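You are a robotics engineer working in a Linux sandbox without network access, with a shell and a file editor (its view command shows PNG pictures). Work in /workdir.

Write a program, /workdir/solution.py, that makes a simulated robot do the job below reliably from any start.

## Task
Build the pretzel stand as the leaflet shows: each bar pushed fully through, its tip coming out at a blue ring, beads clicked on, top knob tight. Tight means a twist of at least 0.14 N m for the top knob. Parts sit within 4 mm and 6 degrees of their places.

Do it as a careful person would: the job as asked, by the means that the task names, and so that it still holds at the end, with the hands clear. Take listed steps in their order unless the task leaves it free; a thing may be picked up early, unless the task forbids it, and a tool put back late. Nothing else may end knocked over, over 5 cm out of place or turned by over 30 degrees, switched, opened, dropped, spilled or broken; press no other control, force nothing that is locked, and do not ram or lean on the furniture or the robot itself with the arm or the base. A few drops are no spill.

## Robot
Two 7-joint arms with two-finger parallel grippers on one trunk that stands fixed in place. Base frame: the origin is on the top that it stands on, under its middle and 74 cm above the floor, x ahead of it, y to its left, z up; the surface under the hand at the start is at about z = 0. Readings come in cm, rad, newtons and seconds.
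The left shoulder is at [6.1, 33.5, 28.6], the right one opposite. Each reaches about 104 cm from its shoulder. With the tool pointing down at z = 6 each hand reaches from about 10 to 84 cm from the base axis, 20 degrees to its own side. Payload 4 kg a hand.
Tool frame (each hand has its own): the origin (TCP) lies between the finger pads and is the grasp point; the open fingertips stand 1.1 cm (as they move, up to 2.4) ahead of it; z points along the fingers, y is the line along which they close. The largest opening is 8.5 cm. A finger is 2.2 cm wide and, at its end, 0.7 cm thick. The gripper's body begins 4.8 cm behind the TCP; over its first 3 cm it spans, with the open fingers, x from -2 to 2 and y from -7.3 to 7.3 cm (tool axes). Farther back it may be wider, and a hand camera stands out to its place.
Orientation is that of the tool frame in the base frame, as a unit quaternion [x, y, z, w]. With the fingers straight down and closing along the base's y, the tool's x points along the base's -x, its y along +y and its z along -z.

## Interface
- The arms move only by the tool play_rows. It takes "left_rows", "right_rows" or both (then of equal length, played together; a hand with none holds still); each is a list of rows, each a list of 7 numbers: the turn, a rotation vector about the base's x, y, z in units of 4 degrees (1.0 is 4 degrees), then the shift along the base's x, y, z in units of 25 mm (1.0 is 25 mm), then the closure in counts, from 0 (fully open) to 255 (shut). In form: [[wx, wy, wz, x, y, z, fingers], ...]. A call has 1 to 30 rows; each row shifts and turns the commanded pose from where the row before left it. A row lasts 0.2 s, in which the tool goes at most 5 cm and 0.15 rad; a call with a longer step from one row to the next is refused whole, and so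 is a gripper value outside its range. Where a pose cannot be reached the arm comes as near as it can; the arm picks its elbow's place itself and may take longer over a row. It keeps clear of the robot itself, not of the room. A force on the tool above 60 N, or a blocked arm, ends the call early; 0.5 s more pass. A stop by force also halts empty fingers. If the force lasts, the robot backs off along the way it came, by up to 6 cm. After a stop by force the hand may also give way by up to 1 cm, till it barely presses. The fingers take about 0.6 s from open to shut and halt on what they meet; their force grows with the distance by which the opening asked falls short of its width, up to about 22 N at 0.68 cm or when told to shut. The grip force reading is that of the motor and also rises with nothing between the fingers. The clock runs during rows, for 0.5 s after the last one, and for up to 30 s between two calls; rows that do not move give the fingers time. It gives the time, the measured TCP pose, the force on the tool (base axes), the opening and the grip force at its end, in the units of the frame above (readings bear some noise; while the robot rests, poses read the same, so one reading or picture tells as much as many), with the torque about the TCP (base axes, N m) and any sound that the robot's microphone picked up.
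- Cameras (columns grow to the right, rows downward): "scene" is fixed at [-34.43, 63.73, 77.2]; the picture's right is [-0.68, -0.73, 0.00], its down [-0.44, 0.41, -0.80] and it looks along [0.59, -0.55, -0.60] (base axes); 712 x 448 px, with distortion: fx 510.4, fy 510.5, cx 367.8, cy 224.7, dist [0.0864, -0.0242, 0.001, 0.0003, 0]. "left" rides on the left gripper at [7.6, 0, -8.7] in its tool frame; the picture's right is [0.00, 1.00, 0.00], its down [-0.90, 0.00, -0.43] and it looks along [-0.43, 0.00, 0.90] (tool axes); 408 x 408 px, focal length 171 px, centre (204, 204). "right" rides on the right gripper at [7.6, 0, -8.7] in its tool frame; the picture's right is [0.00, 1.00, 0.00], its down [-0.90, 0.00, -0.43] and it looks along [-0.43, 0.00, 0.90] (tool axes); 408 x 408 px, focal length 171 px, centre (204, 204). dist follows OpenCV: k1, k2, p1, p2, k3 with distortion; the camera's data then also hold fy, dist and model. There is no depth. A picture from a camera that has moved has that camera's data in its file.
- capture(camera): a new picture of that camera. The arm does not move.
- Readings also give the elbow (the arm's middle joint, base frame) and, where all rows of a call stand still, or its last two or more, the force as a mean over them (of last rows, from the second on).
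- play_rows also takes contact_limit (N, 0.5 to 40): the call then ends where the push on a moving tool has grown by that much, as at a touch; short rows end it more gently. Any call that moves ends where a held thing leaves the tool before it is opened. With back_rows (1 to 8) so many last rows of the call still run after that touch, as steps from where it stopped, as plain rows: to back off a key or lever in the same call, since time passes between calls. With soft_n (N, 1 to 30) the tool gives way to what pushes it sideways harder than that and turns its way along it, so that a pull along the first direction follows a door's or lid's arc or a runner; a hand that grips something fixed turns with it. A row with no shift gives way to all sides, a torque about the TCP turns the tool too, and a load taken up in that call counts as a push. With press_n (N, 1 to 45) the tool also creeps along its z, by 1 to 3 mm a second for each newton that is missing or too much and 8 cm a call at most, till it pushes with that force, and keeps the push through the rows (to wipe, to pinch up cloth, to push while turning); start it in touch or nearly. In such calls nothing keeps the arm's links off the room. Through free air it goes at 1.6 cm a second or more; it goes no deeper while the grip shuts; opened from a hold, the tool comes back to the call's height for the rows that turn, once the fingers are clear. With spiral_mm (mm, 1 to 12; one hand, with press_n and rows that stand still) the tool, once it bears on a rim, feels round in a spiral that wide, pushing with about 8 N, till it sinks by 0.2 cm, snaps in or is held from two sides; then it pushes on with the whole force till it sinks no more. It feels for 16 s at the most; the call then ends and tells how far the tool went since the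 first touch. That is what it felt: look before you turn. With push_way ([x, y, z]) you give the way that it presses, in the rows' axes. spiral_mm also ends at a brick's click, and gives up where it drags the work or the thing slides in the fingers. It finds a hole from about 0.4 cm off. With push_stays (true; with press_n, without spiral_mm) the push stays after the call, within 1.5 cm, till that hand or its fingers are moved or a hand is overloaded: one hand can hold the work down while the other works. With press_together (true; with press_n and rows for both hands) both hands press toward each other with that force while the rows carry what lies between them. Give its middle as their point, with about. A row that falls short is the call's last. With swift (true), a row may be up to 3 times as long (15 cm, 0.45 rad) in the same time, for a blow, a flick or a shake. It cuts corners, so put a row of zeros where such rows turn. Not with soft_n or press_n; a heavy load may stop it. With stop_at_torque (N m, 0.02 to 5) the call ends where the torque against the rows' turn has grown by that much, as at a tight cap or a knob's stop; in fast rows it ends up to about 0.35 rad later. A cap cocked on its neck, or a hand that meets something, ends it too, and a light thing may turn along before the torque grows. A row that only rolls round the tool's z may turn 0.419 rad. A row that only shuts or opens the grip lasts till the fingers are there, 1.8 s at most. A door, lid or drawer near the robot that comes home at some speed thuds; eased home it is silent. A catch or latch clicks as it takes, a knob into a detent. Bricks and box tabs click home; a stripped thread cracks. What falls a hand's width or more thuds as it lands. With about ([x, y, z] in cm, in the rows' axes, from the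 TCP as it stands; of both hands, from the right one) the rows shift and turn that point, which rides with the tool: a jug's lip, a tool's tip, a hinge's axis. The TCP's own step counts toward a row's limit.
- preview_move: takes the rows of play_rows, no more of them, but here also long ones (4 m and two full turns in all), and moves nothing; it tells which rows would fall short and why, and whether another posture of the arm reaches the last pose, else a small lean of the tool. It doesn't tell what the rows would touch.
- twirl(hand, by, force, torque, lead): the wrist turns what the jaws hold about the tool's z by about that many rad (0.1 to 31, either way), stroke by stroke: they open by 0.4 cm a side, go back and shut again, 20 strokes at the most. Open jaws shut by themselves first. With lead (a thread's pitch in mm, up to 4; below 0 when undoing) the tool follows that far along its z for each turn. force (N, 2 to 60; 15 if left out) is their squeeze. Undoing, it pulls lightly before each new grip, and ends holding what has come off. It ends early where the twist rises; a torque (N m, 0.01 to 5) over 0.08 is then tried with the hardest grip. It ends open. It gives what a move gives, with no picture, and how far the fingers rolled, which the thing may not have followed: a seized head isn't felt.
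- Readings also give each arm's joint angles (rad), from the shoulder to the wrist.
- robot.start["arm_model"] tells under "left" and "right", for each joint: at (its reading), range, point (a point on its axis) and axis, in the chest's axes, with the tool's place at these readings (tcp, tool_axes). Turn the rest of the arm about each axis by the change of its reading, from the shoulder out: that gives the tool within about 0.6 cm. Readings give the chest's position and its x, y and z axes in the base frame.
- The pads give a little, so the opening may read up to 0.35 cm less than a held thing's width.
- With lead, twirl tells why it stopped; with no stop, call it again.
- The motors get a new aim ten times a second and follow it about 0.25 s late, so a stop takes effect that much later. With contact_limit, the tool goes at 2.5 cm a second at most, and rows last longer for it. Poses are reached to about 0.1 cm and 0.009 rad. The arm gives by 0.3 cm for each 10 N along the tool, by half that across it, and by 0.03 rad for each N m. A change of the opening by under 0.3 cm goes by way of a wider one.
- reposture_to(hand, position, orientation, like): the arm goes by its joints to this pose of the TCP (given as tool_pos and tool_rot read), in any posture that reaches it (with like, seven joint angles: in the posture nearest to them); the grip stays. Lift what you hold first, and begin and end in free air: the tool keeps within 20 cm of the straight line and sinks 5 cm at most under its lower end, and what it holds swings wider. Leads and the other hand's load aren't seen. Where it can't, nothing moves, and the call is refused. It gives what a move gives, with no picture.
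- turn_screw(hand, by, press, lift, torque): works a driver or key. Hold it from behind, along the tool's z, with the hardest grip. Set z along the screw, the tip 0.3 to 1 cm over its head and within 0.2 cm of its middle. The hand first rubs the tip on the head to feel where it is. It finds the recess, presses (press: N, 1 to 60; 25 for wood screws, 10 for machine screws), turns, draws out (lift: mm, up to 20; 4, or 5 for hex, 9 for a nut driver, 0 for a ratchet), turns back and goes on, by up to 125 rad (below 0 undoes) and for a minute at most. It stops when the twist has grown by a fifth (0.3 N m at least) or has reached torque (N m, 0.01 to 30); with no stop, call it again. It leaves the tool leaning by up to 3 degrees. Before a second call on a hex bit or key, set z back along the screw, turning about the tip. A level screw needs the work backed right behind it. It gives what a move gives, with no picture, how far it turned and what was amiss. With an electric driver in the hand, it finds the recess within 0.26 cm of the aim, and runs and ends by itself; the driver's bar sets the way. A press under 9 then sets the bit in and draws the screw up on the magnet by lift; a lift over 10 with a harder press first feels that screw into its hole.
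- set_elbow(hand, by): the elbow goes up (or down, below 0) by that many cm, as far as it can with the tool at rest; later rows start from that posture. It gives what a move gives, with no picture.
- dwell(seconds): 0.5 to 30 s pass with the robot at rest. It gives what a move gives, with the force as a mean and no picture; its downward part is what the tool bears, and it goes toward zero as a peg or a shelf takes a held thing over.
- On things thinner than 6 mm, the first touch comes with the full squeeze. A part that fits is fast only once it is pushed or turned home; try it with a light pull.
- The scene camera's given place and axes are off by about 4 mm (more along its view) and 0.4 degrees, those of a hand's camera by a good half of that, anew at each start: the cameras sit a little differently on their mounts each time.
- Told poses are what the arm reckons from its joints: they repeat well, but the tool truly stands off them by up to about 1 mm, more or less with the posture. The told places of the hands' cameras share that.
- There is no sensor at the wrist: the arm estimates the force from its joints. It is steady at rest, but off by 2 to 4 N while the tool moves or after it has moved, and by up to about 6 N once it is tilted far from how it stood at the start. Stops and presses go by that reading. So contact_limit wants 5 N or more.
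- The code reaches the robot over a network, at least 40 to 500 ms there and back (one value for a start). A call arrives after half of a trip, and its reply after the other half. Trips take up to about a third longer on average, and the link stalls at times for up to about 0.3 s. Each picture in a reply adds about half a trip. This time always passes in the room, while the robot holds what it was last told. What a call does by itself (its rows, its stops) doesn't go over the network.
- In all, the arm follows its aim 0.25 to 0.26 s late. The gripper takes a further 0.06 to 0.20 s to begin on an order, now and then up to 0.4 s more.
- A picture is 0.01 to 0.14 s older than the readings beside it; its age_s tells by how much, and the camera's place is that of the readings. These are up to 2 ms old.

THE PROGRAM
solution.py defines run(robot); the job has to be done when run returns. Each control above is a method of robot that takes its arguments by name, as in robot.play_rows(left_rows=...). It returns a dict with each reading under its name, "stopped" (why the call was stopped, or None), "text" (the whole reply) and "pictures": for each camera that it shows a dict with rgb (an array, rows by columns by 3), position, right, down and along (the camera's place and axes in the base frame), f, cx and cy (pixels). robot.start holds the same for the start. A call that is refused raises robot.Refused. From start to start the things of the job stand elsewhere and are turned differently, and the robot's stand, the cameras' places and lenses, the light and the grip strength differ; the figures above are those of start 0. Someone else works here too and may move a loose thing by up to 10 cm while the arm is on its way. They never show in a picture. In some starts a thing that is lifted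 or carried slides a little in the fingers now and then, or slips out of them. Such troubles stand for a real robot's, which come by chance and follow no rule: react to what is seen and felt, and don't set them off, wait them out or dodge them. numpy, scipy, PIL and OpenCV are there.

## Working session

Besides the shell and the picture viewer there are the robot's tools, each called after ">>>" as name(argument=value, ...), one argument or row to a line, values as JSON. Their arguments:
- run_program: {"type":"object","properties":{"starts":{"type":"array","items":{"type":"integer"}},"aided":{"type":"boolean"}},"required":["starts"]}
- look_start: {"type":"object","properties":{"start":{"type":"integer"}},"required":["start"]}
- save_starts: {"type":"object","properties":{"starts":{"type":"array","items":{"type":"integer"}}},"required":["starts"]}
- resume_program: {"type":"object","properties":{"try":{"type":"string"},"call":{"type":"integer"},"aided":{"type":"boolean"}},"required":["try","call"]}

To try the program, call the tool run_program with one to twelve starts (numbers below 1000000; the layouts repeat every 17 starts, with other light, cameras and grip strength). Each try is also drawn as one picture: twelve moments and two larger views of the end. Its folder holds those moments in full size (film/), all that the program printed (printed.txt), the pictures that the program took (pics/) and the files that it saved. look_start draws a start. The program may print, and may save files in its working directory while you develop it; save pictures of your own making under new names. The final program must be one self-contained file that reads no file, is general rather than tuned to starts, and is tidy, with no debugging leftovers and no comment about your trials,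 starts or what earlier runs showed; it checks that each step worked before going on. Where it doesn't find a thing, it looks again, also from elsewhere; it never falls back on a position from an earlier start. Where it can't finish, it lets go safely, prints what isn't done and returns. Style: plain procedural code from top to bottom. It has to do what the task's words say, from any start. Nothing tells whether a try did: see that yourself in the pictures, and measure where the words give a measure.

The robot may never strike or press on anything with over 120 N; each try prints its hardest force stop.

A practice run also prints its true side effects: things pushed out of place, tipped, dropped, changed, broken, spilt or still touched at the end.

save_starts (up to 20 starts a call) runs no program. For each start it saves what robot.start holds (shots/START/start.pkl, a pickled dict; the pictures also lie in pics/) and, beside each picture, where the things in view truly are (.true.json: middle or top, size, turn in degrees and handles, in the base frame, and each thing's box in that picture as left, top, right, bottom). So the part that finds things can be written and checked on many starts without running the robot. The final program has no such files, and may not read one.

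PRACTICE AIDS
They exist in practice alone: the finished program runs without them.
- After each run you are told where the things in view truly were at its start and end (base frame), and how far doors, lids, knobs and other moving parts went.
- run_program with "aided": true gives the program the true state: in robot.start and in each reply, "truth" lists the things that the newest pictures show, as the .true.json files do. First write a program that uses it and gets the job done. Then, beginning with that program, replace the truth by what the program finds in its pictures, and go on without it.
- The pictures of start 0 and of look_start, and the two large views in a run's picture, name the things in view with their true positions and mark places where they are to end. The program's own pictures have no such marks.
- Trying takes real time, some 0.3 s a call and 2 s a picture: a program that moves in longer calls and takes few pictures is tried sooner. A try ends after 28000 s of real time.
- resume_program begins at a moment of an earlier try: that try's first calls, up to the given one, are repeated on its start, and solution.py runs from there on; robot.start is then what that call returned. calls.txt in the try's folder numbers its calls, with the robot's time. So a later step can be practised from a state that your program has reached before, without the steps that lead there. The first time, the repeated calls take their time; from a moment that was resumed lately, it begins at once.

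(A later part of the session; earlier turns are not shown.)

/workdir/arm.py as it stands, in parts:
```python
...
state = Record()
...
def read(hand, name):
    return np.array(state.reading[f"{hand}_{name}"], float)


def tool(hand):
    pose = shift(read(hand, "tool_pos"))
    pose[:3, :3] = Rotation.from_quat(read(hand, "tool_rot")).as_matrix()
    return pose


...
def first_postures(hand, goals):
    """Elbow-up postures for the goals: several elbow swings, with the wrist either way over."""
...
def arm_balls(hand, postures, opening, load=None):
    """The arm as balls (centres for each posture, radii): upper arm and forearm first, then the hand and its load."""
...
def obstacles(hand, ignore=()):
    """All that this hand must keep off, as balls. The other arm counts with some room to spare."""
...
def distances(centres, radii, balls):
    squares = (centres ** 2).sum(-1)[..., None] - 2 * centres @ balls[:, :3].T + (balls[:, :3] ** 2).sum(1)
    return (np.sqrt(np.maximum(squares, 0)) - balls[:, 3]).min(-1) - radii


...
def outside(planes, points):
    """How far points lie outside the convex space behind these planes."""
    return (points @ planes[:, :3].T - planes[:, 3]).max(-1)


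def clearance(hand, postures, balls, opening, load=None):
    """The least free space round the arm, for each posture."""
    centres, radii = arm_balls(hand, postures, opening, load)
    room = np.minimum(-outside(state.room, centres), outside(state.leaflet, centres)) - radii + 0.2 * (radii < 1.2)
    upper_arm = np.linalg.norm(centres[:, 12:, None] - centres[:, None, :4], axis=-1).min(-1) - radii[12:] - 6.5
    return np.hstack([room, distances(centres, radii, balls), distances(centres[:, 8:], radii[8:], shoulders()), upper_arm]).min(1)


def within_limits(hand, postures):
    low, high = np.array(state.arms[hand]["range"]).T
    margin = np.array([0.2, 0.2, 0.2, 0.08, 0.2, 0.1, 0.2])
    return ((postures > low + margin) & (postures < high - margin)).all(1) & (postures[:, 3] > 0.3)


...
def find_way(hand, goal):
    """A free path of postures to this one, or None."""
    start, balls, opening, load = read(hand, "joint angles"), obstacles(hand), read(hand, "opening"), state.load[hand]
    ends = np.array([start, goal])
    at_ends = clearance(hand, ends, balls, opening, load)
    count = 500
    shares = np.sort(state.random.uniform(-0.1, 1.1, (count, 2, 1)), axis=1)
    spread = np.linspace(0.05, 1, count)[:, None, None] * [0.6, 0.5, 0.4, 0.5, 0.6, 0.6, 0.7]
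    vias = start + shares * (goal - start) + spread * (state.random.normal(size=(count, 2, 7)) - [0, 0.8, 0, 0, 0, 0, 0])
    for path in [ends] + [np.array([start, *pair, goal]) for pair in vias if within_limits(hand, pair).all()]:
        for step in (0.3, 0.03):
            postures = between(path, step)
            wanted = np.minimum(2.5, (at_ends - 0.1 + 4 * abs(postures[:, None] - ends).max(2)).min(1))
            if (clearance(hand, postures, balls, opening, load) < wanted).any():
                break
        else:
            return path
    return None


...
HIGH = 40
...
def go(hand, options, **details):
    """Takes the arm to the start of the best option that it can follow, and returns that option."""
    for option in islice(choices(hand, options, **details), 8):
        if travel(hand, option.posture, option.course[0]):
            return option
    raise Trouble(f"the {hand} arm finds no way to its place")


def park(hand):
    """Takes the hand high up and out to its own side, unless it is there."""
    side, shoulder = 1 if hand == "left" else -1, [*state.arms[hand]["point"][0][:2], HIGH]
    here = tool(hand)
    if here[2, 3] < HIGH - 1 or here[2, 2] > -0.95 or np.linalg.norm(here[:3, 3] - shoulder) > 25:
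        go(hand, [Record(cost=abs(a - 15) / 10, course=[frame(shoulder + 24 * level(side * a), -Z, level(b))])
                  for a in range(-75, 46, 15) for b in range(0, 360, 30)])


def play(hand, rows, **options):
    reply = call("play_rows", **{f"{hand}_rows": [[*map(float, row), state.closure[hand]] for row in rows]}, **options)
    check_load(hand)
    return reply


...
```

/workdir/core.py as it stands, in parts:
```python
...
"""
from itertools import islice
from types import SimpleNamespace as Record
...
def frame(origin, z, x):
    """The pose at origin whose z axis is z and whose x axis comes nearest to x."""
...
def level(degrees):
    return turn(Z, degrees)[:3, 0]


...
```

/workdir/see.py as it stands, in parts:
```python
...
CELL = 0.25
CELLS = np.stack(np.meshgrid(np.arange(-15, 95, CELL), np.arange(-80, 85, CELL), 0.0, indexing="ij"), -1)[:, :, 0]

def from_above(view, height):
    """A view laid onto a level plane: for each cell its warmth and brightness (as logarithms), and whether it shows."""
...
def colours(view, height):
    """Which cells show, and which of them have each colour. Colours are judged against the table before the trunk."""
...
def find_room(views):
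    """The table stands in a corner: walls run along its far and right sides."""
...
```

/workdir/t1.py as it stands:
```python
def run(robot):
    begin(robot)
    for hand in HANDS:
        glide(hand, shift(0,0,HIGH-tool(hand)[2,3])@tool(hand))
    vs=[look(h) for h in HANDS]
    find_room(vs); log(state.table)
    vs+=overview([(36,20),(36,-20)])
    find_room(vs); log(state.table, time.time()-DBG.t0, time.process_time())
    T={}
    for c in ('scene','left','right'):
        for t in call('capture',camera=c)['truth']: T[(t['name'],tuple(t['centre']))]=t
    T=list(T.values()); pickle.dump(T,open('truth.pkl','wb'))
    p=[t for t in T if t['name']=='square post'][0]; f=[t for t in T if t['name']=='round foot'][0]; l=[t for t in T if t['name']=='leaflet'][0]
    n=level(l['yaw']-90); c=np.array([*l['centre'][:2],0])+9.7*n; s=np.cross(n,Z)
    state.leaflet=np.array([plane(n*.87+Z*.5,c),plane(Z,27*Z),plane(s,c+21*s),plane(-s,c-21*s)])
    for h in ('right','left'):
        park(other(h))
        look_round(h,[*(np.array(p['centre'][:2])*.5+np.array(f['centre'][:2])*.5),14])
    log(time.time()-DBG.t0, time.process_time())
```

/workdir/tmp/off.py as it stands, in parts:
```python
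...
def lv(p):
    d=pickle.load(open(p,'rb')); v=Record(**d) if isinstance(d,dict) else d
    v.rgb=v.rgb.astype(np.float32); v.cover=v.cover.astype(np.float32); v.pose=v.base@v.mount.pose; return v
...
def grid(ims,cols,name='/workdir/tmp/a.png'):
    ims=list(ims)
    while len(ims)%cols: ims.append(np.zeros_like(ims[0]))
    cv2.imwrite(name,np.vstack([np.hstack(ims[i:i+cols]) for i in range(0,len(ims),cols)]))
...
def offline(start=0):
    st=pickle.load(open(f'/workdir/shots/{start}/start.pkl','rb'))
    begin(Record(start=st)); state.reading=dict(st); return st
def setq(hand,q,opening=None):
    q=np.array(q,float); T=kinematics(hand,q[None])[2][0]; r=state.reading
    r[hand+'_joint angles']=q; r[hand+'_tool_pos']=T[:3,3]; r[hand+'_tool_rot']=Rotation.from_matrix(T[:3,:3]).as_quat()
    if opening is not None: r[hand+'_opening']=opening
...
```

>>> run_program(
  starts=[0,3,9,27,18,19,21,22,23,24,25,28],
  aided=true,
)

```text
start 0: the program ran to its end; ended at 79 s after 53 calls; force stops 0; side effects: none; picture: runs/026_start0/film.png
truly, at the start (base frame, cm): round foot middle [17.7, -1.7, 1.5], turned -162.0 degrees; square post middle [47.1, -15.6, 1.5], turned -71.0 degrees; hanging bar middle [20.7, 25.3, 2.0], turned -177.0 degrees; hanging bar middle [25.7, 25.5, 2.0], turned 3.0 degrees; hanging bar middle [30.9, 25.8, 2.0], turned 3.0 degrees; hanging bar middle [36.1, 26.0, 2.0], turned 3.0 degrees; end bead middle [31.1, -10.7, 1.1], turned 108.0 degrees; end bead middle [20.5, -30.7, 1.1], turned 48.0 degrees; end bead middle [12.7, -24.9, 1.1], turned 81.0 degrees; end bead middle [14.6, -34.6, 1.1], turned -177.0 degrees; top knob middle [35.6, -31.7, 1.8], turned -75.0 degrees; leaflet middle [56.2, 36.7, 13.3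], turned -91.0 degrees; bar rest middle [28.4, 26.1, 1.0], turned -87.0 degrees
truly, at the end (base frame, cm): round foot middle [17.7, -1.7, 1.5], turned -162.0 degrees; square post middle [47.1, -15.6, 1.5], turned -71.0 degrees; hanging bar middle [20.7, 25.3, 2.0], turned -177.0 degrees; hanging bar middle [25.7, 25.5, 2.0], turned 3.0 degrees; hanging bar middle [30.9, 25.8, 2.0], turned 3.0 degrees; hanging bar middle [36.1, 26.0, 2.0], turned 3.0 degrees; end bead middle [31.1, -10.7, 1.1], turned 108.0 degrees; end bead middle [20.5, -30.7, 1.1], turned 48.0 degrees; end bead middle [12.7, -24.9, 1.1], turned 81.0 degrees; end bead middle [14.6, -34.6, 1.1], turned -177.0 degrees; top knob middle [35.6, -31.7, 1.8], turned -75.0 degrees; bar rest middle [28.4, 26.1, 1.0], turned -87.0 degrees

start 3: the program ran to its end; ended at 69 s after 54 calls; force stops 0; side effects: none; picture: runs/026_start3/film.png
truly, at the start (base frame, cm): round foot middle [16.1, -7.3, 1.5], turned 166.0 degrees; square post middle [43.5, -17.0, 1.5], turned -79.0 degrees; hanging bar middle [26.1, 24.9, 2.0], turned -172.0 degrees; hanging bar middle [31.1, 25.5, 2.0], turned 7.0 degrees; hanging bar middle [36.2, 26.2, 2.0], turned 7.0 degrees; hanging bar middle [41.4, 26.9, 2.0], turned 7.0 degrees; end bead middle [35.3, -12.6, 1.1], turned -44.0 degrees; end bead middle [33.1, -34.2, 1.1], turned -35.0 degrees; end bead middle [18.1, -30.4, 1.1], turned 19.0 degrees; end bead middle [38.3, -40.8, 1.1], turned 19.0 degrees; top knob middle [32.6, -23.8, 1.8], turned -135.0 degrees; bar rest middle [33.7, 26.3, 1.0], turned -83.0 degrees; leaflet middle [60.1, 33.0, 13.3], turned -94.0 degrees
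truly, at the end (base frame, cm): round foot middle [16.1, -7.3, 1.5], turned 166.0 degrees; square post middle [43.5, -17.0, 1.5], turned -79.0 degrees; hanging bar middle [26.1, 24.9, 2.0], turned -172.0 degrees; hanging bar middle [31.1, 25.5, 2.0], turned 7.0 degrees; hanging bar middle [36.2, 26.2, 2.0], turned 7.0 degrees; hanging bar middle [41.4, 26.9, 2.0], turned 7.0 degrees; end bead middle [35.3, -12.6, 1.1], turned -44.0 degrees; end bead middle [33.1, -34.2, 1.1], turned -35.0 degrees; end bead middle [18.1, -30.4, 1.1], turned 19.0 degrees; end bead middle [38.3, -40.8, 1.1], turned 19.0 degrees; top knob middle [32.6, -23.8, 1.8], turned -135.0 degrees; bar rest middle [33.7, 26.3, 1.0], turned -83.0 degrees

start 9: the program ran to its end; ended at 76 s after 56 calls; force stops 0; side effects: none; picture: runs/026_start9/film.png
truly, at the start (base frame, cm): round foot middle [17.5, -6.2, 1.5], turned -47.0 degrees; square post middle [43.9, -15.3, 1.5], turned -90.0 degrees; hanging bar middle [23.9, 22.0, 2.0], turned -153.0 degrees; hanging bar middle [28.4, 24.3, 2.0], turned 27.0 degrees; hanging bar middle [33.0, 26.7, 2.0], turned 27.0 degrees; hanging bar middle [37.6, 29.1, 2.0], turned 27.0 degrees; end bead middle [18.8, -21.8, 1.1], turned 95.0 degrees; end bead middle [36.4, -28.1, 1.1], turned -68.0 degrees; end bead middle [35.1, -36.0, 1.1], turned -93.0 degrees; end bead middle [34.5, -48.6, 1.1], turned 88.0 degrees; top knob middle [29.2, -27.3, 1.8], turned 166.0 degrees; leaflet middle [59.4, 28.6, 13.3], turned -89.0 degrees; bar rest middle [30.5, 25.9, 1.0], turned -63.0 degrees
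truly, at the end (base frame, cm): round foot middle [17.5, -6.2, 1.5], turned -47.0 degrees; square post middle [43.9, -15.3, 1.5], turned -90.0 degrees; hanging bar middle [23.9, 22.0, 2.0], turned -153.0 degrees; hanging bar middle [28.4, 24.3, 2.0], turned 27.0 degrees; hanging bar middle [33.0, 26.7, 2.0], turned 27.0 degrees; hanging bar middle [37.6, 29.1, 2.0], turned 27.0 degrees; end bead middle [18.8, -21.8, 1.1], turned 95.0 degrees; end bead middle [36.4, -28.1, 1.1], turned -68.0 degrees; end bead middle [35.1, -36.0, 1.1], turned -93.0 degrees; end bead middle [34.5, -48.6, 1.1], turned 88.0 degrees; top knob middle [29.2, -27.3, 1.8], turned 166.0 degrees; bar rest middle [30.5, 25.9, 1.0], turned -63.0 degrees

start 27: the program crashed; ended at 4 s after 4 calls; force stops 0; side effects: none; picture: runs/026_start27/film.png
truly, at the start (base frame, cm): round foot middle [27.6, 28.4, 1.5], turned 60.0 degrees; square post middle [27.3, 6.3, 1.5], turned -133.0 degrees; hanging bar middle [37.0, 53.4, 2.0], turned 158.0 degrees; hanging bar middle [41.7, 51.5, 2.0], turned -22.0 degrees; hanging bar middle [46.6, 49.6, 2.0], turned -22.0 degrees; hanging bar middle [51.4, 47.7, 2.0], turned -22.0 degrees; end bead middle [19.6, 12.0, 1.1], turned 60.0 degrees; end bead middle [15.1, 9.3, 1.1], turned 66.0 degrees; end bead middle [3.8, 11.6, 1.1], turned -51.0 degrees; end bead middle [-14.3, 9.2, 1.1], turned 131.0 degrees; top knob middle [10.4, 17.6, 1.8], turned 120.0 degrees; bar rest middle [44.4, 50.9, 1.0], turned -112.0 degrees; leaflet middle [69.3, 33.1, 13.3], turned -131.0 degrees
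truly, at the end (base frame, cm): round foot middle [27.6, 28.4, 1.5], turned 60.0 degrees; square post middle [27.3, 6.3, 1.5], turned -133.0 degrees; hanging bar middle [37.0, 53.4, 2.0], turned 158.0 degrees; hanging bar middle [41.7, 51.5, 2.0], turned -22.0 degrees; hanging bar middle [46.6, 49.6, 2.0], turned -22.0 degrees; hanging bar middle [51.4, 47.7, 2.0], turned -22.0 degrees; end bead middle [19.6, 12.0, 1.1], turned 60.0 degrees; end bead middle [15.1, 9.3, 1.1], turned 66.0 degrees; end bead middle [3.8, 11.6, 1.1], turned -51.0 degrees; end bead middle [-14.3, 9.2, 1.1], turned 131.0 degrees; top knob middle [10.4, 17.6, 1.8], turned 120.0 degrees; bar rest middle [44.4, 50.9, 1.0], turned -112.0 degrees
Traceback (most recent call last):
  File "solution.py", line 735, in run
    vs+=overview([(36,20),(36,-20)])
        ~~~~~~~~^^^^^^^^^^^^^^^^^^^^
  File "solution.py", line 685, in overview
    park(other(hand))
    ~~~~^^^^^^^^^^^^^
  File "solution.py", line 526, in park
    go(hand, [Record(cost=abs(a - 15) / 10, course=[frame(shoulder + 24 * level(side * a), -Z, level(b))])
    ~~^^^^^^^^^^^^^^^^^^^^^^^^^^^^^^^^^^^^^^^^^^^^^^^^^^^^^^^^^^^^^^^^^^^^^^^^^^^^^^^^^^^^^^^^^^^^^^^^^^^^
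  File "solution.py", line 518, in go
    raise Trouble(f"the {hand} arm finds no way to its place")
<run_path>.Trouble: the right arm finds no way to its place

start 18: the program ran to its end; ended at 94 s after 55 calls; force stops 0; side effects: none; picture: runs/026_start18/film.png
truly, at the start (base frame, cm): round foot middle [24.3, -12.0, 1.5], turned -58.0 degrees; square post middle [43.0, -15.0, 1.5], turned -106.0 degrees; hanging bar middle [14.9, 27.7, 2.0], turned 174.0 degrees; hanging bar middle [19.9, 27.1, 2.0], turned -6.0 degrees; hanging bar middle [25.1, 26.6, 2.0], turned -6.0 degrees; hanging bar middle [30.3, 26.1, 2.0], turned -6.0 degrees; end bead middle [20.8, -37.2, 1.1], turned 89.0 degrees; end bead middle [34.7, -32.6, 1.1], turned 81.0 degrees; end bead middle [19.0, -48.6, 1.1], turned 61.0 degrees; end bead middle [43.8, -54.1, 1.1], turned -66.0 degrees; top knob middle [29.6, -29.4, 1.8], turned 84.0 degrees; leaflet middle [56.3, 24.6, 13.3], turned -84.0 degrees
truly, at the end (base frame, cm): round foot middle [24.3, -12.0, 1.5], turned -58.0 degrees; square post middle [43.0, -15.0, 1.5], turned -106.0 degrees; hanging bar middle [14.9, 27.7, 2.0], turned 174.0 degrees; hanging bar middle [19.9, 27.1, 2.0], turned -6.0 degrees; hanging bar middle [25.1, 26.6, 2.0], turned -6.0 degrees; hanging bar middle [30.3, 26.1, 2.0], turned -6.0 degrees; end bead middle [20.8, -37.2, 1.1], turned 89.0 degrees; end bead middle [34.7, -32.6, 1.1], turned 81.0 degrees; end bead middle [19.0, -48.6, 1.1], turned 61.0 degrees; end bead middle [43.8, -54.1, 1.1], turned -66.0 degrees; top knob middle [29.6, -29.4, 1.8], turned 84.0 degrees; bar rest middle [22.7, 27.3, 1.0], turned -96.0 degrees; leaflet middle [56.3, 24.6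, 13.3], turned -84.0 degrees

start 19: the program ran to its end; ended at 72 s after 51 calls; force stops 0; side effects: none; picture: runs/026_start19/film.png
truly, at the start (base frame, cm): round foot middle [20.3, 14.4, 1.5], turned 0.0 degrees; square post middle [42.9, 2.6, 1.5], turned -110.0 degrees; hanging bar middle [18.4, 37.1, 2.0], turned 174.0 degrees; hanging bar middle [23.4, 36.6, 2.0], turned -6.0 degrees; hanging bar middle [28.6, 36.0, 2.0], turned -6.0 degrees; hanging bar middle [33.7, 35.4, 2.0], turned -6.0 degrees; end bead middle [14.5, -5.7, 1.1], turned -14.0 degrees; end bead middle [21.5, -18.4, 1.1], turned 100.0 degrees; end bead middle [32.6, -17.5, 1.1], turned -66.0 degrees; end bead middle [16.4, -22.2, 1.1], turned 153.0 degrees; top knob middle [29.1, -6.5, 1.8], turned 60.0 degrees; leaflet middle [59.2, 48.2, 13.3], turned -83.0 degrees; bar rest middle [26.1, 36.7, 1.0], turned -96.0 degrees
truly, at the end (base frame, cm): round foot middle [20.3, 14.4, 1.5], turned 0.0 degrees; square post middle [42.9, 2.6, 1.5], turned -110.0 degrees; hanging bar middle [18.4, 37.1, 2.0], turned 174.0 degrees; hanging bar middle [23.4, 36.6, 2.0], turned -6.0 degrees; hanging bar middle [28.6, 36.0, 2.0], turned -6.0 degrees; hanging bar middle [33.7, 35.4, 2.0], turned -6.0 degrees; end bead middle [14.5, -5.7, 1.1], turned -14.0 degrees; end bead middle [21.5, -18.4, 1.1], turned 100.0 degrees; end bead middle [32.6, -17.5, 1.1], turned -66.0 degrees; end bead middle [16.4, -22.2, 1.1], turned 153.0 degrees; top knob middle [29.1, -6.5, 1.8], turned 60.0 degrees; bar rest middle [26.1, 36.7, 1.0], turned -96.0 degrees

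start 21: the program ran to its end; ended at 86 s after 55 calls; force stops 0; side effects: none; picture: runs/026_start21/film.png
truly, at the start (base frame, cm): round foot middle [15.4, -18.3, 1.5], turned 178.0 degrees; square post middle [45.1, -30.6, 1.5], turned -102.0 degrees; hanging bar middle [21.3, 25.1, 2.0], turned -169.0 degrees; hanging bar middle [26.3, 26.0, 2.0], turned 11.0 degrees; hanging bar middle [31.4, 27.0, 2.0], turned 11.0 degrees; hanging bar middle [36.5, 28.0, 2.0], turned 11.0 degrees; end bead middle [30.0, -38.6, 1.1], turned 154.0 degrees; end bead middle [21.4, -37.6, 1.1], turned -159.0 degrees; end bead middle [31.9, -31.4, 1.1], turned -86.0 degrees; end bead middle [35.4, -48.4, 1.1], turned -169.0 degrees; top knob middle [30.7, -24.2, 1.8], turned 179.0 degrees; leaflet middle [56.9, 29.8, 13.3], turned -89.0 degrees
truly, at the end (base frame, cm): round foot middle [15.4, -18.3, 1.5], turned 178.0 degrees; square post middle [45.1, -30.6, 1.5], turned -102.0 degrees; hanging bar middle [21.3, 25.1, 2.0], turned -169.0 degrees; hanging bar middle [26.3, 26.0, 2.0], turned 11.0 degrees; hanging bar middle [31.4, 27.0, 2.0], turned 11.0 degrees; hanging bar middle [36.5, 28.0, 2.0], turned 11.0 degrees; end bead middle [30.0, -38.6, 1.1], turned 154.0 degrees; end bead middle [21.4, -37.6, 1.1], turned -159.0 degrees; end bead middle [31.9, -31.4, 1.1], turned -86.0 degrees; end bead middle [35.4, -48.4, 1.1], turned -169.0 degrees; top knob middle [30.7, -24.2, 1.8], turned 179.0 degrees

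start 22: the program ran to its end; ended at 74 s after 54 calls; force stops 0; side effects: none; picture: runs/026_start22/film.png
truly, at the start (base frame, cm): round foot middle [22.4, -11.7, 1.5], turned 149.0 degrees; square post middle [46.0, -24.0, 1.5], turned -96.0 degrees; hanging bar middle [20.0, 29.3, 2.0], turned 148.0 degrees; hanging bar middle [24.3, 26.6, 2.0], turned -32.0 degrees; hanging bar middle [28.7, 23.9, 2.0], turned -32.0 degrees; hanging bar middle [33.1, 21.1, 2.0], turned -32.0 degrees; end bead middle [22.4, -26.7, 1.1], turned -87.0 degrees; end bead middle [24.3, -31.8, 1.1], turned 175.0 degrees; end bead middle [34.2, -44.0, 1.1], turned -102.0 degrees; end bead middle [28.2, -39.0, 1.1], turned 149.0 degrees; top knob middle [38.2, -22.7, 1.8], turned -75.0 degrees; bar rest middle [26.8, 25.6, 1.0], turned -122.0 degrees; leaflet middle [57.6, 28.2, 13.3], turned -85.0 degrees
truly, at the end (base frame, cm): round foot middle [22.4, -11.7, 1.5], turned 149.0 degrees; square post middle [46.0, -24.0, 1.5], turned -96.0 degrees; hanging bar middle [20.0, 29.3, 2.0], turned 148.0 degrees; hanging bar middle [24.3, 26.6, 2.0], turned -32.0 degrees; hanging bar middle [28.7, 23.9, 2.0], turned -32.0 degrees; hanging bar middle [33.1, 21.1, 2.0], turned -32.0 degrees; end bead middle [22.4, -26.7, 1.1], turned -87.0 degrees; end bead middle [24.3, -31.8, 1.1], turned 175.0 degrees; end bead middle [34.2, -44.0, 1.1], turned -102.0 degrees; end bead middle [28.2, -39.0, 1.1], turned 149.0 degrees; top knob middle [38.2, -22.7, 1.8], turned -75.0 degrees

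start 23: the program crashed; ended at 33 s after 29 calls; force stops 0; side effects: none; picture: runs/026_start23/film.png
truly, at the start (base frame, cm): round foot middle [43.5, 20.1, 1.5], turned -163.0 degrees; square post middle [43.9, -9.2, 1.5], turned -99.0 degrees; hanging bar middle [18.1, 41.5, 2.0], turned -172.0 degrees; hanging bar middle [23.1, 42.2, 2.0], turned 8.0 degrees; hanging bar middle [28.2, 42.9, 2.0], turned 8.0 degrees; hanging bar middle [33.4, 43.7, 2.0], turned 8.0 degrees; end bead middle [31.6, -15.7, 1.1], turned -120.0 degrees; end bead middle [16.9, -18.3, 1.1], turned 23.0 degrees; end bead middle [19.7, -29.3, 1.1], turned -74.0 degrees; end bead middle [36.2, -22.6, 1.1], turned -142.0 degrees; top knob middle [33.2, -5.7, 1.8], turned -105.0 degrees; leaflet middle [61.0, 52.3, 13.3], turned -88.0 degrees; bar rest middle [25.7, 43.0, 1.0], turned -82.0 degrees
truly, at the end (base frame, cm): round foot middle [43.5, 20.1, 1.5], turned -163.0 degrees; square post middle [43.9, -9.2, 1.5], turned -99.0 degrees; hanging bar middle [18.1, 41.5, 2.0], turned -172.0 degrees; hanging bar middle [23.1, 42.2, 2.0], turned 8.0 degrees; hanging bar middle [28.2, 42.9, 2.0], turned 8.0 degrees; hanging bar middle [33.4, 43.7, 2.0], turned 8.0 degrees; end bead middle [31.6, -15.7, 1.1], turned -120.0 degrees; end bead middle [16.9, -18.3, 1.1], turned 23.0 degrees; end bead middle [19.7, -29.3, 1.1], turned -74.0 degrees; end bead middle [36.2, -22.6, 1.1], turned -142.0 degrees; top knob middle [33.2, -5.7, 1.8], turned -105.0 degrees; bar rest middle [25.7, 43.0, 1.0], turned -82.0 degrees
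Traceback (most recent call last):
  File "solution.py", line 741, in run
    p=[t for t in T if t['name']=='square post'][0]; f=[t for t in T if t['name']=='round foot'][0]; l=[t for t in T if t['name']=='leaflet'][0]
                                                                                                       ~~~~~~~~~~~~~~~~~~~~~~~~~~~~~~~~~~~~~~^^^
IndexError: list index out of range

start 24: the program ran to its end; ended at 73 s after 55 calls; force stops 0; side effects: none; picture: runs/026_start24/film.png
truly, at the start (base frame, cm): round foot middle [17.5, -5.0, 1.5], turned 9.0 degrees; square post middle [47.4, -14.4, 1.5], turned -88.0 degrees; hanging bar middle [21.7, 31.0, 2.0], turned 150.0 degrees; hanging bar middle [26.1, 28.5, 2.0], turned -30.0 degrees; hanging bar middle [30.6, 25.9, 2.0], turned -30.0 degrees; hanging bar middle [35.1, 23.3, 2.0], turned -30.0 degrees; end bead middle [17.0, -31.0, 1.1], turned 11.0 degrees; end bead middle [27.2, -36.0, 1.1], turned -84.0 degrees; end bead middle [16.9, -40.2, 1.1], turned -150.0 degrees; end bead middle [31.3, -37.7, 1.1], turned -86.0 degrees; top knob middle [32.9, -30.0, 1.8], turned 49.0 degrees; bar rest middle [28.6, 27.5, 1.0], turned -120.0 degrees; leaflet middle [56.7, 29.9, 13.3], turned -98.0 degrees
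truly, at the end (base frame, cm): round foot middle [17.5, -5.0, 1.5], turned 9.0 degrees; square post middle [47.4, -14.4, 1.5], turned -88.0 degrees; hanging bar middle [21.7, 31.0, 2.0], turned 150.0 degrees; hanging bar middle [26.1, 28.5, 2.0], turned -30.0 degrees; hanging bar middle [30.6, 25.9, 2.0], turned -30.0 degrees; hanging bar middle [35.1, 23.3, 2.0], turned -30.0 degrees; end bead middle [17.0, -31.0, 1.1], turned 11.0 degrees; end bead middle [27.2, -36.0, 1.1], turned -84.0 degrees; end bead middle [16.9, -40.2, 1.1], turned -150.0 degrees; end bead middle [31.3, -37.7, 1.1], turned -86.0 degrees; top knob middle [32.9, -30.0, 1.8], turned 49.0 degrees; bar rest middle [28.6, 27.5, 1.0], turned -120.0 degrees

start 25: the program ran to its end; ended at 71 s after 55 calls; force stops 0; side effects: none; picture: runs/026_start25/film.png
truly, at the start (base frame, cm): round foot middle [24.4, -12.2, 1.5], turned 25.0 degrees; square post middle [42.8, -21.9, 1.5], turned -68.0 degrees; hanging bar middle [19.2, 18.1, 2.0], turned -157.0 degrees; hanging bar middle [28.6, 22.2, 2.0], turned 23.0 degrees; hanging bar middle [33.4, 24.3, 2.0], turned 23.0 degrees; end bead middle [21.8, -32.5, 1.1], turned 150.0 degrees; end bead middle [22.1, -42.6, 1.1], turned 108.0 degrees; end bead middle [27.7, -36.7, 1.1], turned -13.0 degrees; end bead middle [32.3, -58.5, 1.1], turned 122.0 degrees; top knob middle [34.1, -43.3, 1.8], turned -165.0 degrees; leaflet middle [57.5, 28.1, 13.3], turned -91.0 degrees
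truly, at the end (base frame, cm): round foot middle [24.4, -12.2, 1.5], turned 25.0 degrees; square post middle [42.8, -21.9, 1.5], turned -68.0 degrees; hanging bar middle [19.2, 18.1, 2.0], turned -157.0 degrees; hanging bar middle [23.8, 20.1, 2.0], turned 23.0 degrees; hanging bar middle [28.6, 22.2, 2.0], turned 23.0 degrees; hanging bar middle [33.4, 24.3, 2.0], turned 23.0 degrees; end bead middle [21.8, -32.5, 1.1], turned 150.0 degrees; end bead middle [22.1, -42.6, 1.1], turned 108.0 degrees; end bead middle [27.7, -36.7, 1.1], turned -13.0 degrees; end bead middle [32.3, -58.5, 1.1], turned 122.0 degrees; top knob middle [34.1, -43.3, 1.8], turned -165.0 degrees; bar rest middle [26.1, 21.6, 1.0], turned -67.0 degrees

start 28: the program ran to its end; ended at 67 s after 54 calls; force stops 0; side effects: none; picture: runs/026_start28/film.png
truly, at the start (base frame, cm): round foot middle [16.4, -0.6, 1.5], turned 146.0 degrees; square post middle [39.6, -10.9, 1.5], turned -120.0 degrees; hanging bar middle [18.2, 31.2, 2.0], turned 150.0 degrees; hanging bar middle [22.6, 28.7, 2.0], turned -30.0 degrees; hanging bar middle [27.1, 26.1, 2.0], turned -30.0 degrees; hanging bar middle [31.6, 23.5, 2.0], turned -30.0 degrees; end bead middle [24.7, -29.0, 1.1], turned 35.0 degrees; end bead middle [6.7, -20.8, 1.1], turned 123.0 degrees; end bead middle [22.8, -41.7, 1.1], turned 61.0 degrees; end bead middle [29.3, -41.6, 1.1], turned -96.0 degrees; top knob middle [17.7, -28.4, 1.8], turned -103.0 degrees; leaflet middle [55.4, 37.7, 13.3], turned -93.0 degrees; bar rest middle [25.1, 27.8, 1.0], turned -120.0 degrees
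truly, at the end (base frame, cm): round foot middle [16.4, -0.6, 1.5], turned 146.0 degrees; square post middle [39.6, -10.9, 1.5], turned -120.0 degrees; hanging bar middle [18.2, 31.2, 2.0], turned 150.0 degrees; hanging bar middle [22.6, 28.7, 2.0], turned -30.0 degrees; hanging bar middle [27.1, 26.1, 2.0], turned -30.0 degrees; hanging bar middle [31.6, 23.5, 2.0], turned -30.0 degrees; end bead middle [24.7, -29.0, 1.1], turned 35.0 degrees; end bead middle [6.7, -20.8, 1.1], turned 123.0 degrees; end bead middle [22.8, -41.7, 1.1], turned 61.0 degrees; end bead middle [29.3, -41.6, 1.1], turned -96.0 degrees; top knob middle [17.7, -28.4, 1.8], turned -103.0 degrees; bar rest middle [25.1, 27.8, 1.0], turned -120.0 degrees
```

```bash
cd /workdir; for s in 0 3 18; do tail -1 runs/026_start$s/log.txt; done; cat > tmp/r2.py <<'E'
exec(open('/workdir/tmp/off.py').read())
offline(10); vs=[lv(f) for f in sorted(glob.glob('runs/026_start27/v*.pkl'))]; state.reading=vs[-1].reading
find_room(vs); print(state.room)
hand='right'; side=-1; shoulder=[6,-33,40]
for a in range(-75,46,15):
    opts=[Record(cost=0,course=[frame(shoulder + 24 * level(side * a), -Z, level(b))]) for b in range(0,360,30)]
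    q,o=first_postures(hand,np.array([x.course[0] for x in opts])); k=within_limits(hand,q); q=q[k]
    c=clearance(hand,q,obstacles(hand),8.5); b=c.argmax(); print(a,len(q),c.max(),q[b])
    ce,r=arm_balls(hand,q[b][None],8.5); print((-outside(state.room,ce)-r).min(),(-outside(state.room,ce)-r).argmin(),(outside(state.leaflet,ce)-r).min(),distances(ce,r,obstacles(hand)).min(),distances(ce,r,obstacles(hand)).argmin())
q=read(hand,'joint angles');ce,r=arm_balls(hand,q[None],8.5); print(clearance(hand,q[None],obstacles(hand),8.5),-outside(state.room,ce)-r)
E
python3 tmp/r2.py; cat runs/026_start27/log.txt
```

```text
53 154.3729567527771 6.403518631
54 144.79804706573486 7.076947734
55 185.69730806350708 6.695578024
[[  0.71  -0.7    0.    41.73]
 [ -0.7   -0.71   0.    27.83]
 [ -0.71   0.7    0.    61.42]
 [  0.7    0.71   0.   125.14]
 [ -0.    -0.    -1.     0.  ]
 [  0.     0.     1.   100.  ]]
-75 54 -0.6603314006300556 [ 1.91 -0.22  0.45  1.73  0.09  1.61 -2.51]
-0.6603314006300556 5 10.900000000000006 6.494358823949404 21
-60 55 -2.659947745809556 [ 1.64 -0.22  0.45  1.73  0.09  1.61 -2.77]
-2.659947745809556 5 10.899999999999999 12.678800443353197 13
-45 54 2.0868260892388024 [-0.79 -0.45 -0.9   1.69 -0.35  1.73  1.97]
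2.0868260892388024 5 10.890009279718356 10.858505580783387 7
-30 55 2.2161607781730437 [-1.05 -0.45 -0.9   1.69  2.79 -1.73  0.14]
2.2161607781730437 17 10.90474992066219 8.890774582305447 5
-15 54 -3.5423790291483472 [-1.31 -0.45 -0.9   1.69 -0.35  1.73 -2.74]
-3.5423790291483472 17 10.89484565839436 6.382136143837349 5
0 55 -8.474475441428968 [-1.57 -0.45 -0.9   1.69  2.79 -1.73  0.67]
-8.474475441428968 17 10.907252638503259 6.45978633385332 5
15 54 -12.230032451603588 [-0.86 -0.19 -0.45  1.71 -0.08  1.61 -2.73]
-12.230032451603588 17 10.900000000000013 18.37005666708946 5
30 55 -14.574855926942472 [-2.09 -0.45 -0.9   1.69  2.79 -1.73  1.19]
-14.574855926942472 17 10.742852355661146 13.237186055973623 5
45 54 -15.330082875327601 [-2.36 -0.45 -0.9   1.69  2.79 -1.73  1.45]
-15.330082875327601 17 9.406167100834331 18.01120414966264 5
[5.01] [[ 5.01  7.62  8.07  8.1   8.13  8.16  9.06  9.35  9.64  9.93 10.22 10.51 17.97 18.01 16.46 19.08 11.52 10.08 10.43 15.44 13.44 10.38 19.69 11.54 11.44 11.44 11.43]]
4 [[ 0.71 -0.7   0.   43.23]
 [-0.7  -0.71  0.   29.33]
 [-0.71  0.7  -0.   36.42]
 [ 0.7   0.71 -0.   95.14]]
```

```bash
cd /workdir && python3 - <<'E'
s=open('arm.py').read()
i=s.index('def park(hand'); j=s.index('def play(')
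s=s[:i]+'''def park(hand):
    """Takes the hand high up and out to its own side."""
    side, shoulder = 1 if hand == "left" else -1, [*state.arms[hand]["point"][0][:2], HIGH]
    go(hand, [Record(cost=abs(a - 15) / 10 + reach / 8, course=[frame(shoulder + reach * level(side * a), -Z, level(b))])
              for a in range(-75, 46, 15) for reach in (25, 33) for b in range(0, 360, 30)])


'''+s[j:]
s=s.replace('''    for path in [ends] + [np.array([start, *pair, goal]) for pair in vias if within_limits(hand, pair).all()]:
        for step''','''    paths = [ends] + [np.array([start, *pair, goal]) for pair in vias if within_limits(hand, pair).all()]
    for spare, path in product((2.5, 1.2), paths):
        for step''').replace("np.minimum(2.5, (at_ends","np.minimum(spare, (at_ends")
open('arm.py','w').write(s)
s=open('core.py').read()
s=s.replace("import islice","import islice, product")
open('core.py','w').write(s)
s=open('see.py').read()
s=s.replace("np.arange(-15, 95, CELL), np.arange(-80, 85, CELL)","np.arange(-30, 90, CELL), np.arange(-80, 85, CELL)")
open('see.py','w').write(s)
E
cat >> tmp/off.py <<'E'
def fake():
    """travel without a robot"""
    def call(name,**k):
        if name=='reposture_to': setq(k['hand'],k['like'])
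        for hand,load in state.load.items():
            if load: load.pose=tool(hand)@load.in_hand
        return {**state.reading,'stopped':None}
    globals()['call']=call
    state.robot=Record(Refused=KeyError)
E
cat > tmp/r2.py <<'E'
exec(open('/workdir/tmp/off.py').read())
import time
offline(10); vs=[lv(f) for f in sorted(glob.glob('runs/026_start27/v*.pkl'))]; state.reading=vs[-1].reading
find_room(vs); fake(); t=time.time()
park('right'); print(read('right','joint angles'),tool('right')[:3,3],time.time()-t)
E
python3 tmp/r2.py; sed -i "s/^    T={}$/    return\n    T={}/" t1.py; ./mk.sh core.py arm.py see.py dbg.py t1.py
```

```text
[ 0.78  0.04  0.    1.52 -0.    1.58  2.36] [29.33 -9.67 40.  ] 2.9735805988311768
built
```

>>> run_program(
  starts=[27,29,30,31,32,33],
  aided=true,
)

```text
start 27: the program ran to its end; ended at 35 s after 26 calls; force stops 0; side effects: none; picture: runs/027_start27/film.png
truly, at the start (base frame, cm): round foot middle [27.6, 28.4, 1.5], turned 60.0 degrees; square post middle [27.3, 6.3, 1.5], turned -133.0 degrees; hanging bar middle [37.0, 53.4, 2.0], turned 158.0 degrees; hanging bar middle [41.7, 51.5, 2.0], turned -22.0 degrees; hanging bar middle [46.6, 49.6, 2.0], turned -22.0 degrees; hanging bar middle [51.4, 47.7, 2.0], turned -22.0 degrees; end bead middle [19.6, 12.0, 1.1], turned 60.0 degrees; end bead middle [15.1, 9.3, 1.1], turned 66.0 degrees; end bead middle [3.8, 11.6, 1.1], turned -51.0 degrees; end bead middle [-14.3, 9.2, 1.1], turned 131.0 degrees; top knob middle [10.4, 17.6, 1.8], turned 120.0 degrees; bar rest middle [44.4, 50.9, 1.0], turned -112.0 degrees; leaflet middle [69.3, 33.1, 13.3], turned -131.0 degrees
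truly, at the end (base frame, cm): round foot middle [27.6, 28.4, 1.5], turned 60.0 degrees; square post middle [27.3, 6.3, 1.5], turned -133.0 degrees; hanging bar middle [37.0, 53.4, 2.0], turned 158.0 degrees; hanging bar middle [41.7, 51.5, 2.0], turned -22.0 degrees; hanging bar middle [46.6, 49.6, 2.0], turned -22.0 degrees; hanging bar middle [51.4, 47.7, 2.0], turned -22.0 degrees; end bead middle [19.6, 12.0, 1.1], turned 60.0 degrees; end bead middle [15.1, 9.3, 1.1], turned 66.0 degrees; end bead middle [3.8, 11.6, 1.1], turned -51.0 degrees; end bead middle [-14.3, 9.2, 1.1], turned 131.0 degrees; top knob middle [10.4, 17.6, 1.8], turned 120.0 degrees; bar rest middle [44.4, 50.9, 1.0], turned -112.0 degrees

start 29: the program ran to its end; ended at 40 s after 27 calls; force stops 0; side effects: none; picture: runs/027_start29/film.png
truly, at the start (base frame, cm): round foot middle [21.3, 15.9, 1.5], turned 77.0 degrees; square post middle [44.2, 2.6, 1.5], turned -79.0 degrees; hanging bar middle [24.2, 46.9, 2.0], turned 169.0 degrees; hanging bar middle [29.1, 46.0, 2.0], turned -11.0 degrees; hanging bar middle [34.2, 45.0, 2.0], turned -11.0 degrees; hanging bar middle [39.3, 44.0, 2.0], turned -11.0 degrees; end bead middle [19.8, -5.1, 1.1], turned -128.0 degrees; end bead middle [13.8, -5.4, 1.1], turned -99.0 degrees; end bead middle [6.2, -9.6, 1.1], turned 10.0 degrees; end bead middle [24.1, -21.5, 1.1], turned -155.0 degrees; top knob middle [26.4, -2.5, 1.8], turned 101.0 degrees; leaflet middle [57.3, 45.9, 13.3], turned -80.0 degrees; bar rest middle [31.8, 45.9, 1.0], turned -101.0 degrees
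truly, at the end (base frame, cm): round foot middle [21.3, 15.9, 1.5], turned 77.0 degrees; square post middle [44.2, 2.6, 1.5], turned -79.0 degrees; hanging bar middle [24.2, 46.9, 2.0], turned 169.0 degrees; hanging bar middle [29.1, 46.0, 2.0], turned -11.0 degrees; hanging bar middle [34.2, 45.0, 2.0], turned -11.0 degrees; hanging bar middle [39.3, 44.0, 2.0], turned -11.0 degrees; end bead middle [19.8, -5.1, 1.1], turned -128.0 degrees; end bead middle [13.8, -5.4, 1.1], turned -99.0 degrees; end bead middle [6.2, -9.6, 1.1], turned 10.0 degrees; end bead middle [24.1, -21.5, 1.1], turned -155.0 degrees; top knob middle [26.4, -2.5, 1.8], turned 101.0 degrees; bar rest middle [31.8, 45.9, 1.0], turned -101.0 degrees; leaflet middle [57.3, 45.9, 13.3], turned -80.0 degrees

start 30: the program ran to its end; ended at 46 s after 28 calls; force stops 0; side effects: none; picture: runs/027_start30/film.png
truly, at the start (base frame, cm): round foot middle [17.7, -11.9, 1.5], turned 124.0 degrees; square post middle [40.2, -27.5, 1.5], turned -85.0 degrees; hanging bar middle [16.9, 16.8, 2.0], turned -147.0 degrees; hanging bar middle [21.1, 19.5, 2.0], turned 32.0 degrees; hanging bar middle [25.5, 22.3, 2.0], turned 32.0 degrees; hanging bar middle [29.9, 25.1, 2.0], turned 32.0 degrees; end bead middle [32.3, -32.2, 1.1], turned 170.0 degrees; end bead middle [27.8, -26.1, 1.1], turned 168.0 degrees; end bead middle [20.0, -26.0, 1.1], turned 116.0 degrees; end bead middle [29.6, -43.9, 1.1], turned -65.0 degrees; top knob middle [33.1, -19.8, 1.8], turned 58.0 degrees; bar rest middle [23.2, 21.4, 1.0], turned -58.0 degrees; leaflet middle [57.3, 32.2, 13.3], turned -91.0 degrees
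truly, at the end (base frame, cm): round foot middle [17.7, -11.9, 1.5], turned 124.0 degrees; square post middle [40.2, -27.5, 1.5], turned -85.0 degrees; hanging bar middle [16.9, 16.8, 2.0], turned -147.0 degrees; hanging bar middle [21.1, 19.5, 2.0], turned 32.0 degrees; hanging bar middle [25.5, 22.3, 2.0], turned 32.0 degrees; hanging bar middle [29.9, 25.1, 2.0], turned 32.0 degrees; end bead middle [32.3, -32.2, 1.1], turned 170.0 degrees; end bead middle [27.8, -26.1, 1.1], turned 168.0 degrees; end bead middle [20.0, -26.0, 1.1], turned 116.0 degrees; end bead middle [29.6, -43.9, 1.1], turned -65.0 degrees; top knob middle [33.1, -19.8, 1.8], turned 58.0 degrees; leaflet middle [57.3, 32.2, 13.3], turned -91.0 degrees; bar rest middle [23.2, 21.4, 1.0], turned -58.0 degrees

start 31: the program ran to its end; ended at 31 s after 26 calls; force stops 0; side effects: none; picture: runs/027_start31/film.png
truly, at the start (base frame, cm): round foot middle [26.0, 22.8, 1.5], turned -180.0 degrees; square post middle [44.1, 2.6, 1.5], turned -101.0 degrees; hanging bar middle [25.2, 44.8, 2.0], turned -167.0 degrees; hanging bar middle [30.1, 46.0, 2.0], turned 13.0 degrees; hanging bar middle [35.2, 47.2, 2.0], turned 13.0 degrees; hanging bar middle [40.3, 48.4, 2.0], turned 13.0 degrees; end bead middle [16.1, 0.6, 1.1], turned -60.0 degrees; end bead middle [30.6, -4.0, 1.1], turned 66.0 degrees; end bead middle [12.7, -9.3, 1.1], turned -90.0 degrees; end bead middle [8.8, -11.5, 1.1], turned 92.0 degrees; top knob middle [31.1, -12.9, 1.8], turned -114.0 degrees; leaflet middle [58.0, 47.6, 13.3], turned -90.0 degrees; bar rest middle [32.7, 47.0, 1.0], turned -77.0 degrees
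truly, at the end (base frame, cm): round foot middle [26.0, 22.8, 1.5], turned -180.0 degrees; square post middle [44.1, 2.6, 1.5], turned -101.0 degrees; hanging bar middle [25.2, 44.8, 2.0], turned -167.0 degrees; hanging bar middle [30.1, 46.0, 2.0], turned 13.0 degrees; hanging bar middle [35.2, 47.2, 2.0], turned 13.0 degrees; hanging bar middle [40.3, 48.4, 2.0], turned 13.0 degrees; end bead middle [16.1, 0.6, 1.1], turned -60.0 degrees; end bead middle [30.6, -4.0, 1.1], turned 66.0 degrees; end bead middle [12.7, -9.3, 1.1], turned -90.0 degrees; end bead middle [8.8, -11.5, 1.1], turned 92.0 degrees; top knob middle [31.1, -12.9, 1.8], turned -114.0 degrees; bar rest middle [32.7, 47.0, 1.0], turned -77.0 degrees; leaflet middle [58.0, 47.6, 13.3], turned -90.0 degrees

start 32: the program ran to its end; ended at 44 s after 27 calls; force stops 0; side effects: none; picture: runs/027_start32/film.png
truly, at the start (base frame, cm): round foot middle [24.1, -7.0, 1.5], turned -157.0 degrees; square post middle [42.0, -18.8, 1.5], turned -91.0 degrees; hanging bar middle [16.6, 28.2, 2.0], turned 162.0 degrees; hanging bar middle [21.4, 26.6, 2.0], turned -18.0 degrees; hanging bar middle [26.4, 25.1, 2.0], turned -18.0 degrees; hanging bar middle [31.3, 23.5, 2.0], turned -18.0 degrees; end bead middle [23.5, -21.2, 1.1], turned -114.0 degrees; end bead middle [15.9, -23.8, 1.1], turned -90.0 degrees; end bead middle [16.7, -34.8, 1.1], turned -113.0 degrees; end bead middle [26.0, -35.7, 1.1], turned -64.0 degrees; top knob middle [35.4, -25.7, 1.8], turned -93.0 degrees; bar rest middle [24.1, 26.3, 1.0], turned -108.0 degrees; leaflet middle [55.8, 40.9, 13.3], turned -95.0 degrees
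truly, at the end (base frame, cm): round foot middle [24.1, -7.0, 1.5], turned -157.0 degrees; square post middle [42.0, -18.8, 1.5], turned -91.0 degrees; hanging bar middle [16.6, 28.2, 2.0], turned 162.0 degrees; hanging bar middle [21.4, 26.6, 2.0], turned -18.0 degrees; hanging bar middle [26.4, 25.1, 2.0], turned -18.0 degrees; hanging bar middle [31.3, 23.5, 2.0], turned -18.0 degrees; end bead middle [23.5, -21.2, 1.1], turned -114.0 degrees; end bead middle [15.9, -23.8, 1.1], turned -90.0 degrees; end bead middle [16.7, -34.8, 1.1], turned -113.0 degrees; end bead middle [26.0, -35.7, 1.1], turned -64.0 degrees; top knob middle [35.4, -25.7, 1.8], turned -93.0 degrees; leaflet middle [55.8, 40.9, 13.3], turned -95.0 degrees; bar rest middle [24.1, 26.3, 1.0], turned -108.0 degrees

start 33: the program ran to its end; ended at 36 s after 27 calls; force stops 0; side effects: none; picture: runs/027_start33/film.png
truly, at the start (base frame, cm): round foot middle [23.3, -11.3, 1.5], turned 21.0 degrees; square post middle [49.1, -21.1, 1.5], turned -105.0 degrees; hanging bar middle [23.2, 28.9, 2.0], turned 170.0 degrees; hanging bar middle [28.2, 28.0, 2.0], turned -10.0 degrees; hanging bar middle [33.4, 27.2, 2.0], turned -10.0 degrees; hanging bar middle [38.5, 26.3, 2.0], turned -10.0 degrees; end bead middle [37.3, -19.0, 1.1], turned 40.0 degrees; end bead middle [13.6, -29.4, 1.1], turned 151.0 degrees; end bead middle [20.3, -31.1, 1.1], turned 82.0 degrees; end bead middle [32.5, -51.2, 1.1], turned 173.0 degrees; top knob middle [31.5, -29.3, 1.8], turned 130.0 degrees; leaflet middle [59.5, 32.7, 13.3], turned -91.0 degrees; bar rest middle [30.9, 28.0, 1.0], turned -100.0 degrees
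truly, at the end (base frame, cm): round foot middle [23.3, -11.3, 1.5], turned 21.0 degrees; square post middle [49.1, -21.1, 1.5], turned -105.0 degrees; hanging bar middle [23.2, 28.9, 2.0], turned 170.0 degrees; hanging bar middle [28.2, 28.0, 2.0], turned -10.0 degrees; hanging bar middle [33.4, 27.2, 2.0], turned -10.0 degrees; hanging bar middle [38.5, 26.3, 2.0], turned -10.0 degrees; end bead middle [37.3, -19.0, 1.1], turned 40.0 degrees; end bead middle [13.6, -29.4, 1.1], turned 151.0 degrees; end bead middle [20.3, -31.1, 1.1], turned 82.0 degrees; end bead middle [32.5, -51.2, 1.1], turned 173.0 degrees; top knob middle [31.5, -29.3, 1.8], turned 130.0 degrees; bar rest middle [30.9, 28.0, 1.0], turned -100.0 degrees; leaflet middle [59.5, 32.7, 13.3], turned -91.0 degrees
```

```bash
cd /workdir && cat >> tmp/off.py <<'E'
RUNS={0:'026_start0',1:'026_start18',2:'026_start19',3:'026_start3',4:'026_start21',5:'026_start22',6:'026_start23',7:'026_start24',8:'026_start25',9:'026_start9',10:'027_start27',11:'026_start28',12:'027_start29',13:'027_start30',14:'027_start31',15:'027_start32',16:'027_start33'}
def survey_views(s,n=12):
    offline(s); vs=[lv(f) for f in sorted(glob.glob(f'/workdir/runs/{RUNS[s]}/v*.pkl'))[:n]]
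    for v in vs: v.mount=state.mount[v.hand]
    return vs
E
cat > tmp/s1.py <<'E'
exec(open('/workdir/tmp/off.py').read())
ims=[]
for s in range(17):
    vs=survey_views(s); C=[colours(v,1.5) for v in vs]
    n=np.sum([c[0] for c in C],0); im=np.zeros((*n.shape,3))
    for k,col in dict(table=(120,120,120),paper=(255,255,255),blue=(255,0,0),wood=(0,200,255),brown=(0,0,200)).items():
        im+=(np.sum([c[1][k] for c in C],0)/np.maximum(n,1))[...,None]*col
    ims.append(cv2.resize(im[::-1,::-1].astype(np.uint8),None,fx=.6,fy=.6,interpolation=cv2.INTER_AREA))
    o=[]
    for v in vs:
        w,b,sh=from_above(v,0); m=sh&(abs(w-state.table_tone[v.hand][0])<.15)
        o.append((np.median(w[m]),np.median(b[m])))
    if s%4==0: print(s,np.round(o,2).T)
grid(ims,5)
E
python3 tmp/s1.py
```

```text
0 [[-0.08 -0.05 -0.09 -0.09 -0.09 -0.09 -0.09 -0.06 -0.06 -0.06 -0.06 -0.06]
 [ 4.62  4.74  4.88  4.88  4.78  4.78  4.7   4.84  4.84  4.86  4.73  4.84]]
4 [[ 0.01 -0.17 -0.05 -0.06 -0.06 -0.05 -0.06 -0.19 -0.18 -0.19 -0.17 -0.18]
 [ 4.41  4.75  4.77  4.86  4.92  4.74  4.76  4.98  4.89  4.87  4.79  4.82]]
8 [[-0.05 -0.05 -0.05 -0.05 -0.06 -0.05 -0.06 -0.05 -0.05 -0.05 -0.05 -0.05]
 [ 4.95  4.8   5.15  5.16  5.16  5.14  5.22  4.92  4.92  4.9   4.98  4.98]]
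12 [[-0.04 -0.14 -0.05 -0.05 -0.05 -0.04 -0.04 -0.14 -0.14 -0.14 -0.14 -0.14]
 [ 4.78  4.79  4.63  4.61  4.65  4.73  4.66  4.75  4.7   4.85  4.73  4.85]]
16 [[-0.06 -0.03 -0.06 -0.06 -0.05 -0.05 -0.06 -0.03 -0.03 -0.03 -0.03 -0.03]
 [ 4.8   4.9   4.93  5.07  4.99  5.03  4.85  4.8   4.88  4.9   4.96  4.98]]
```

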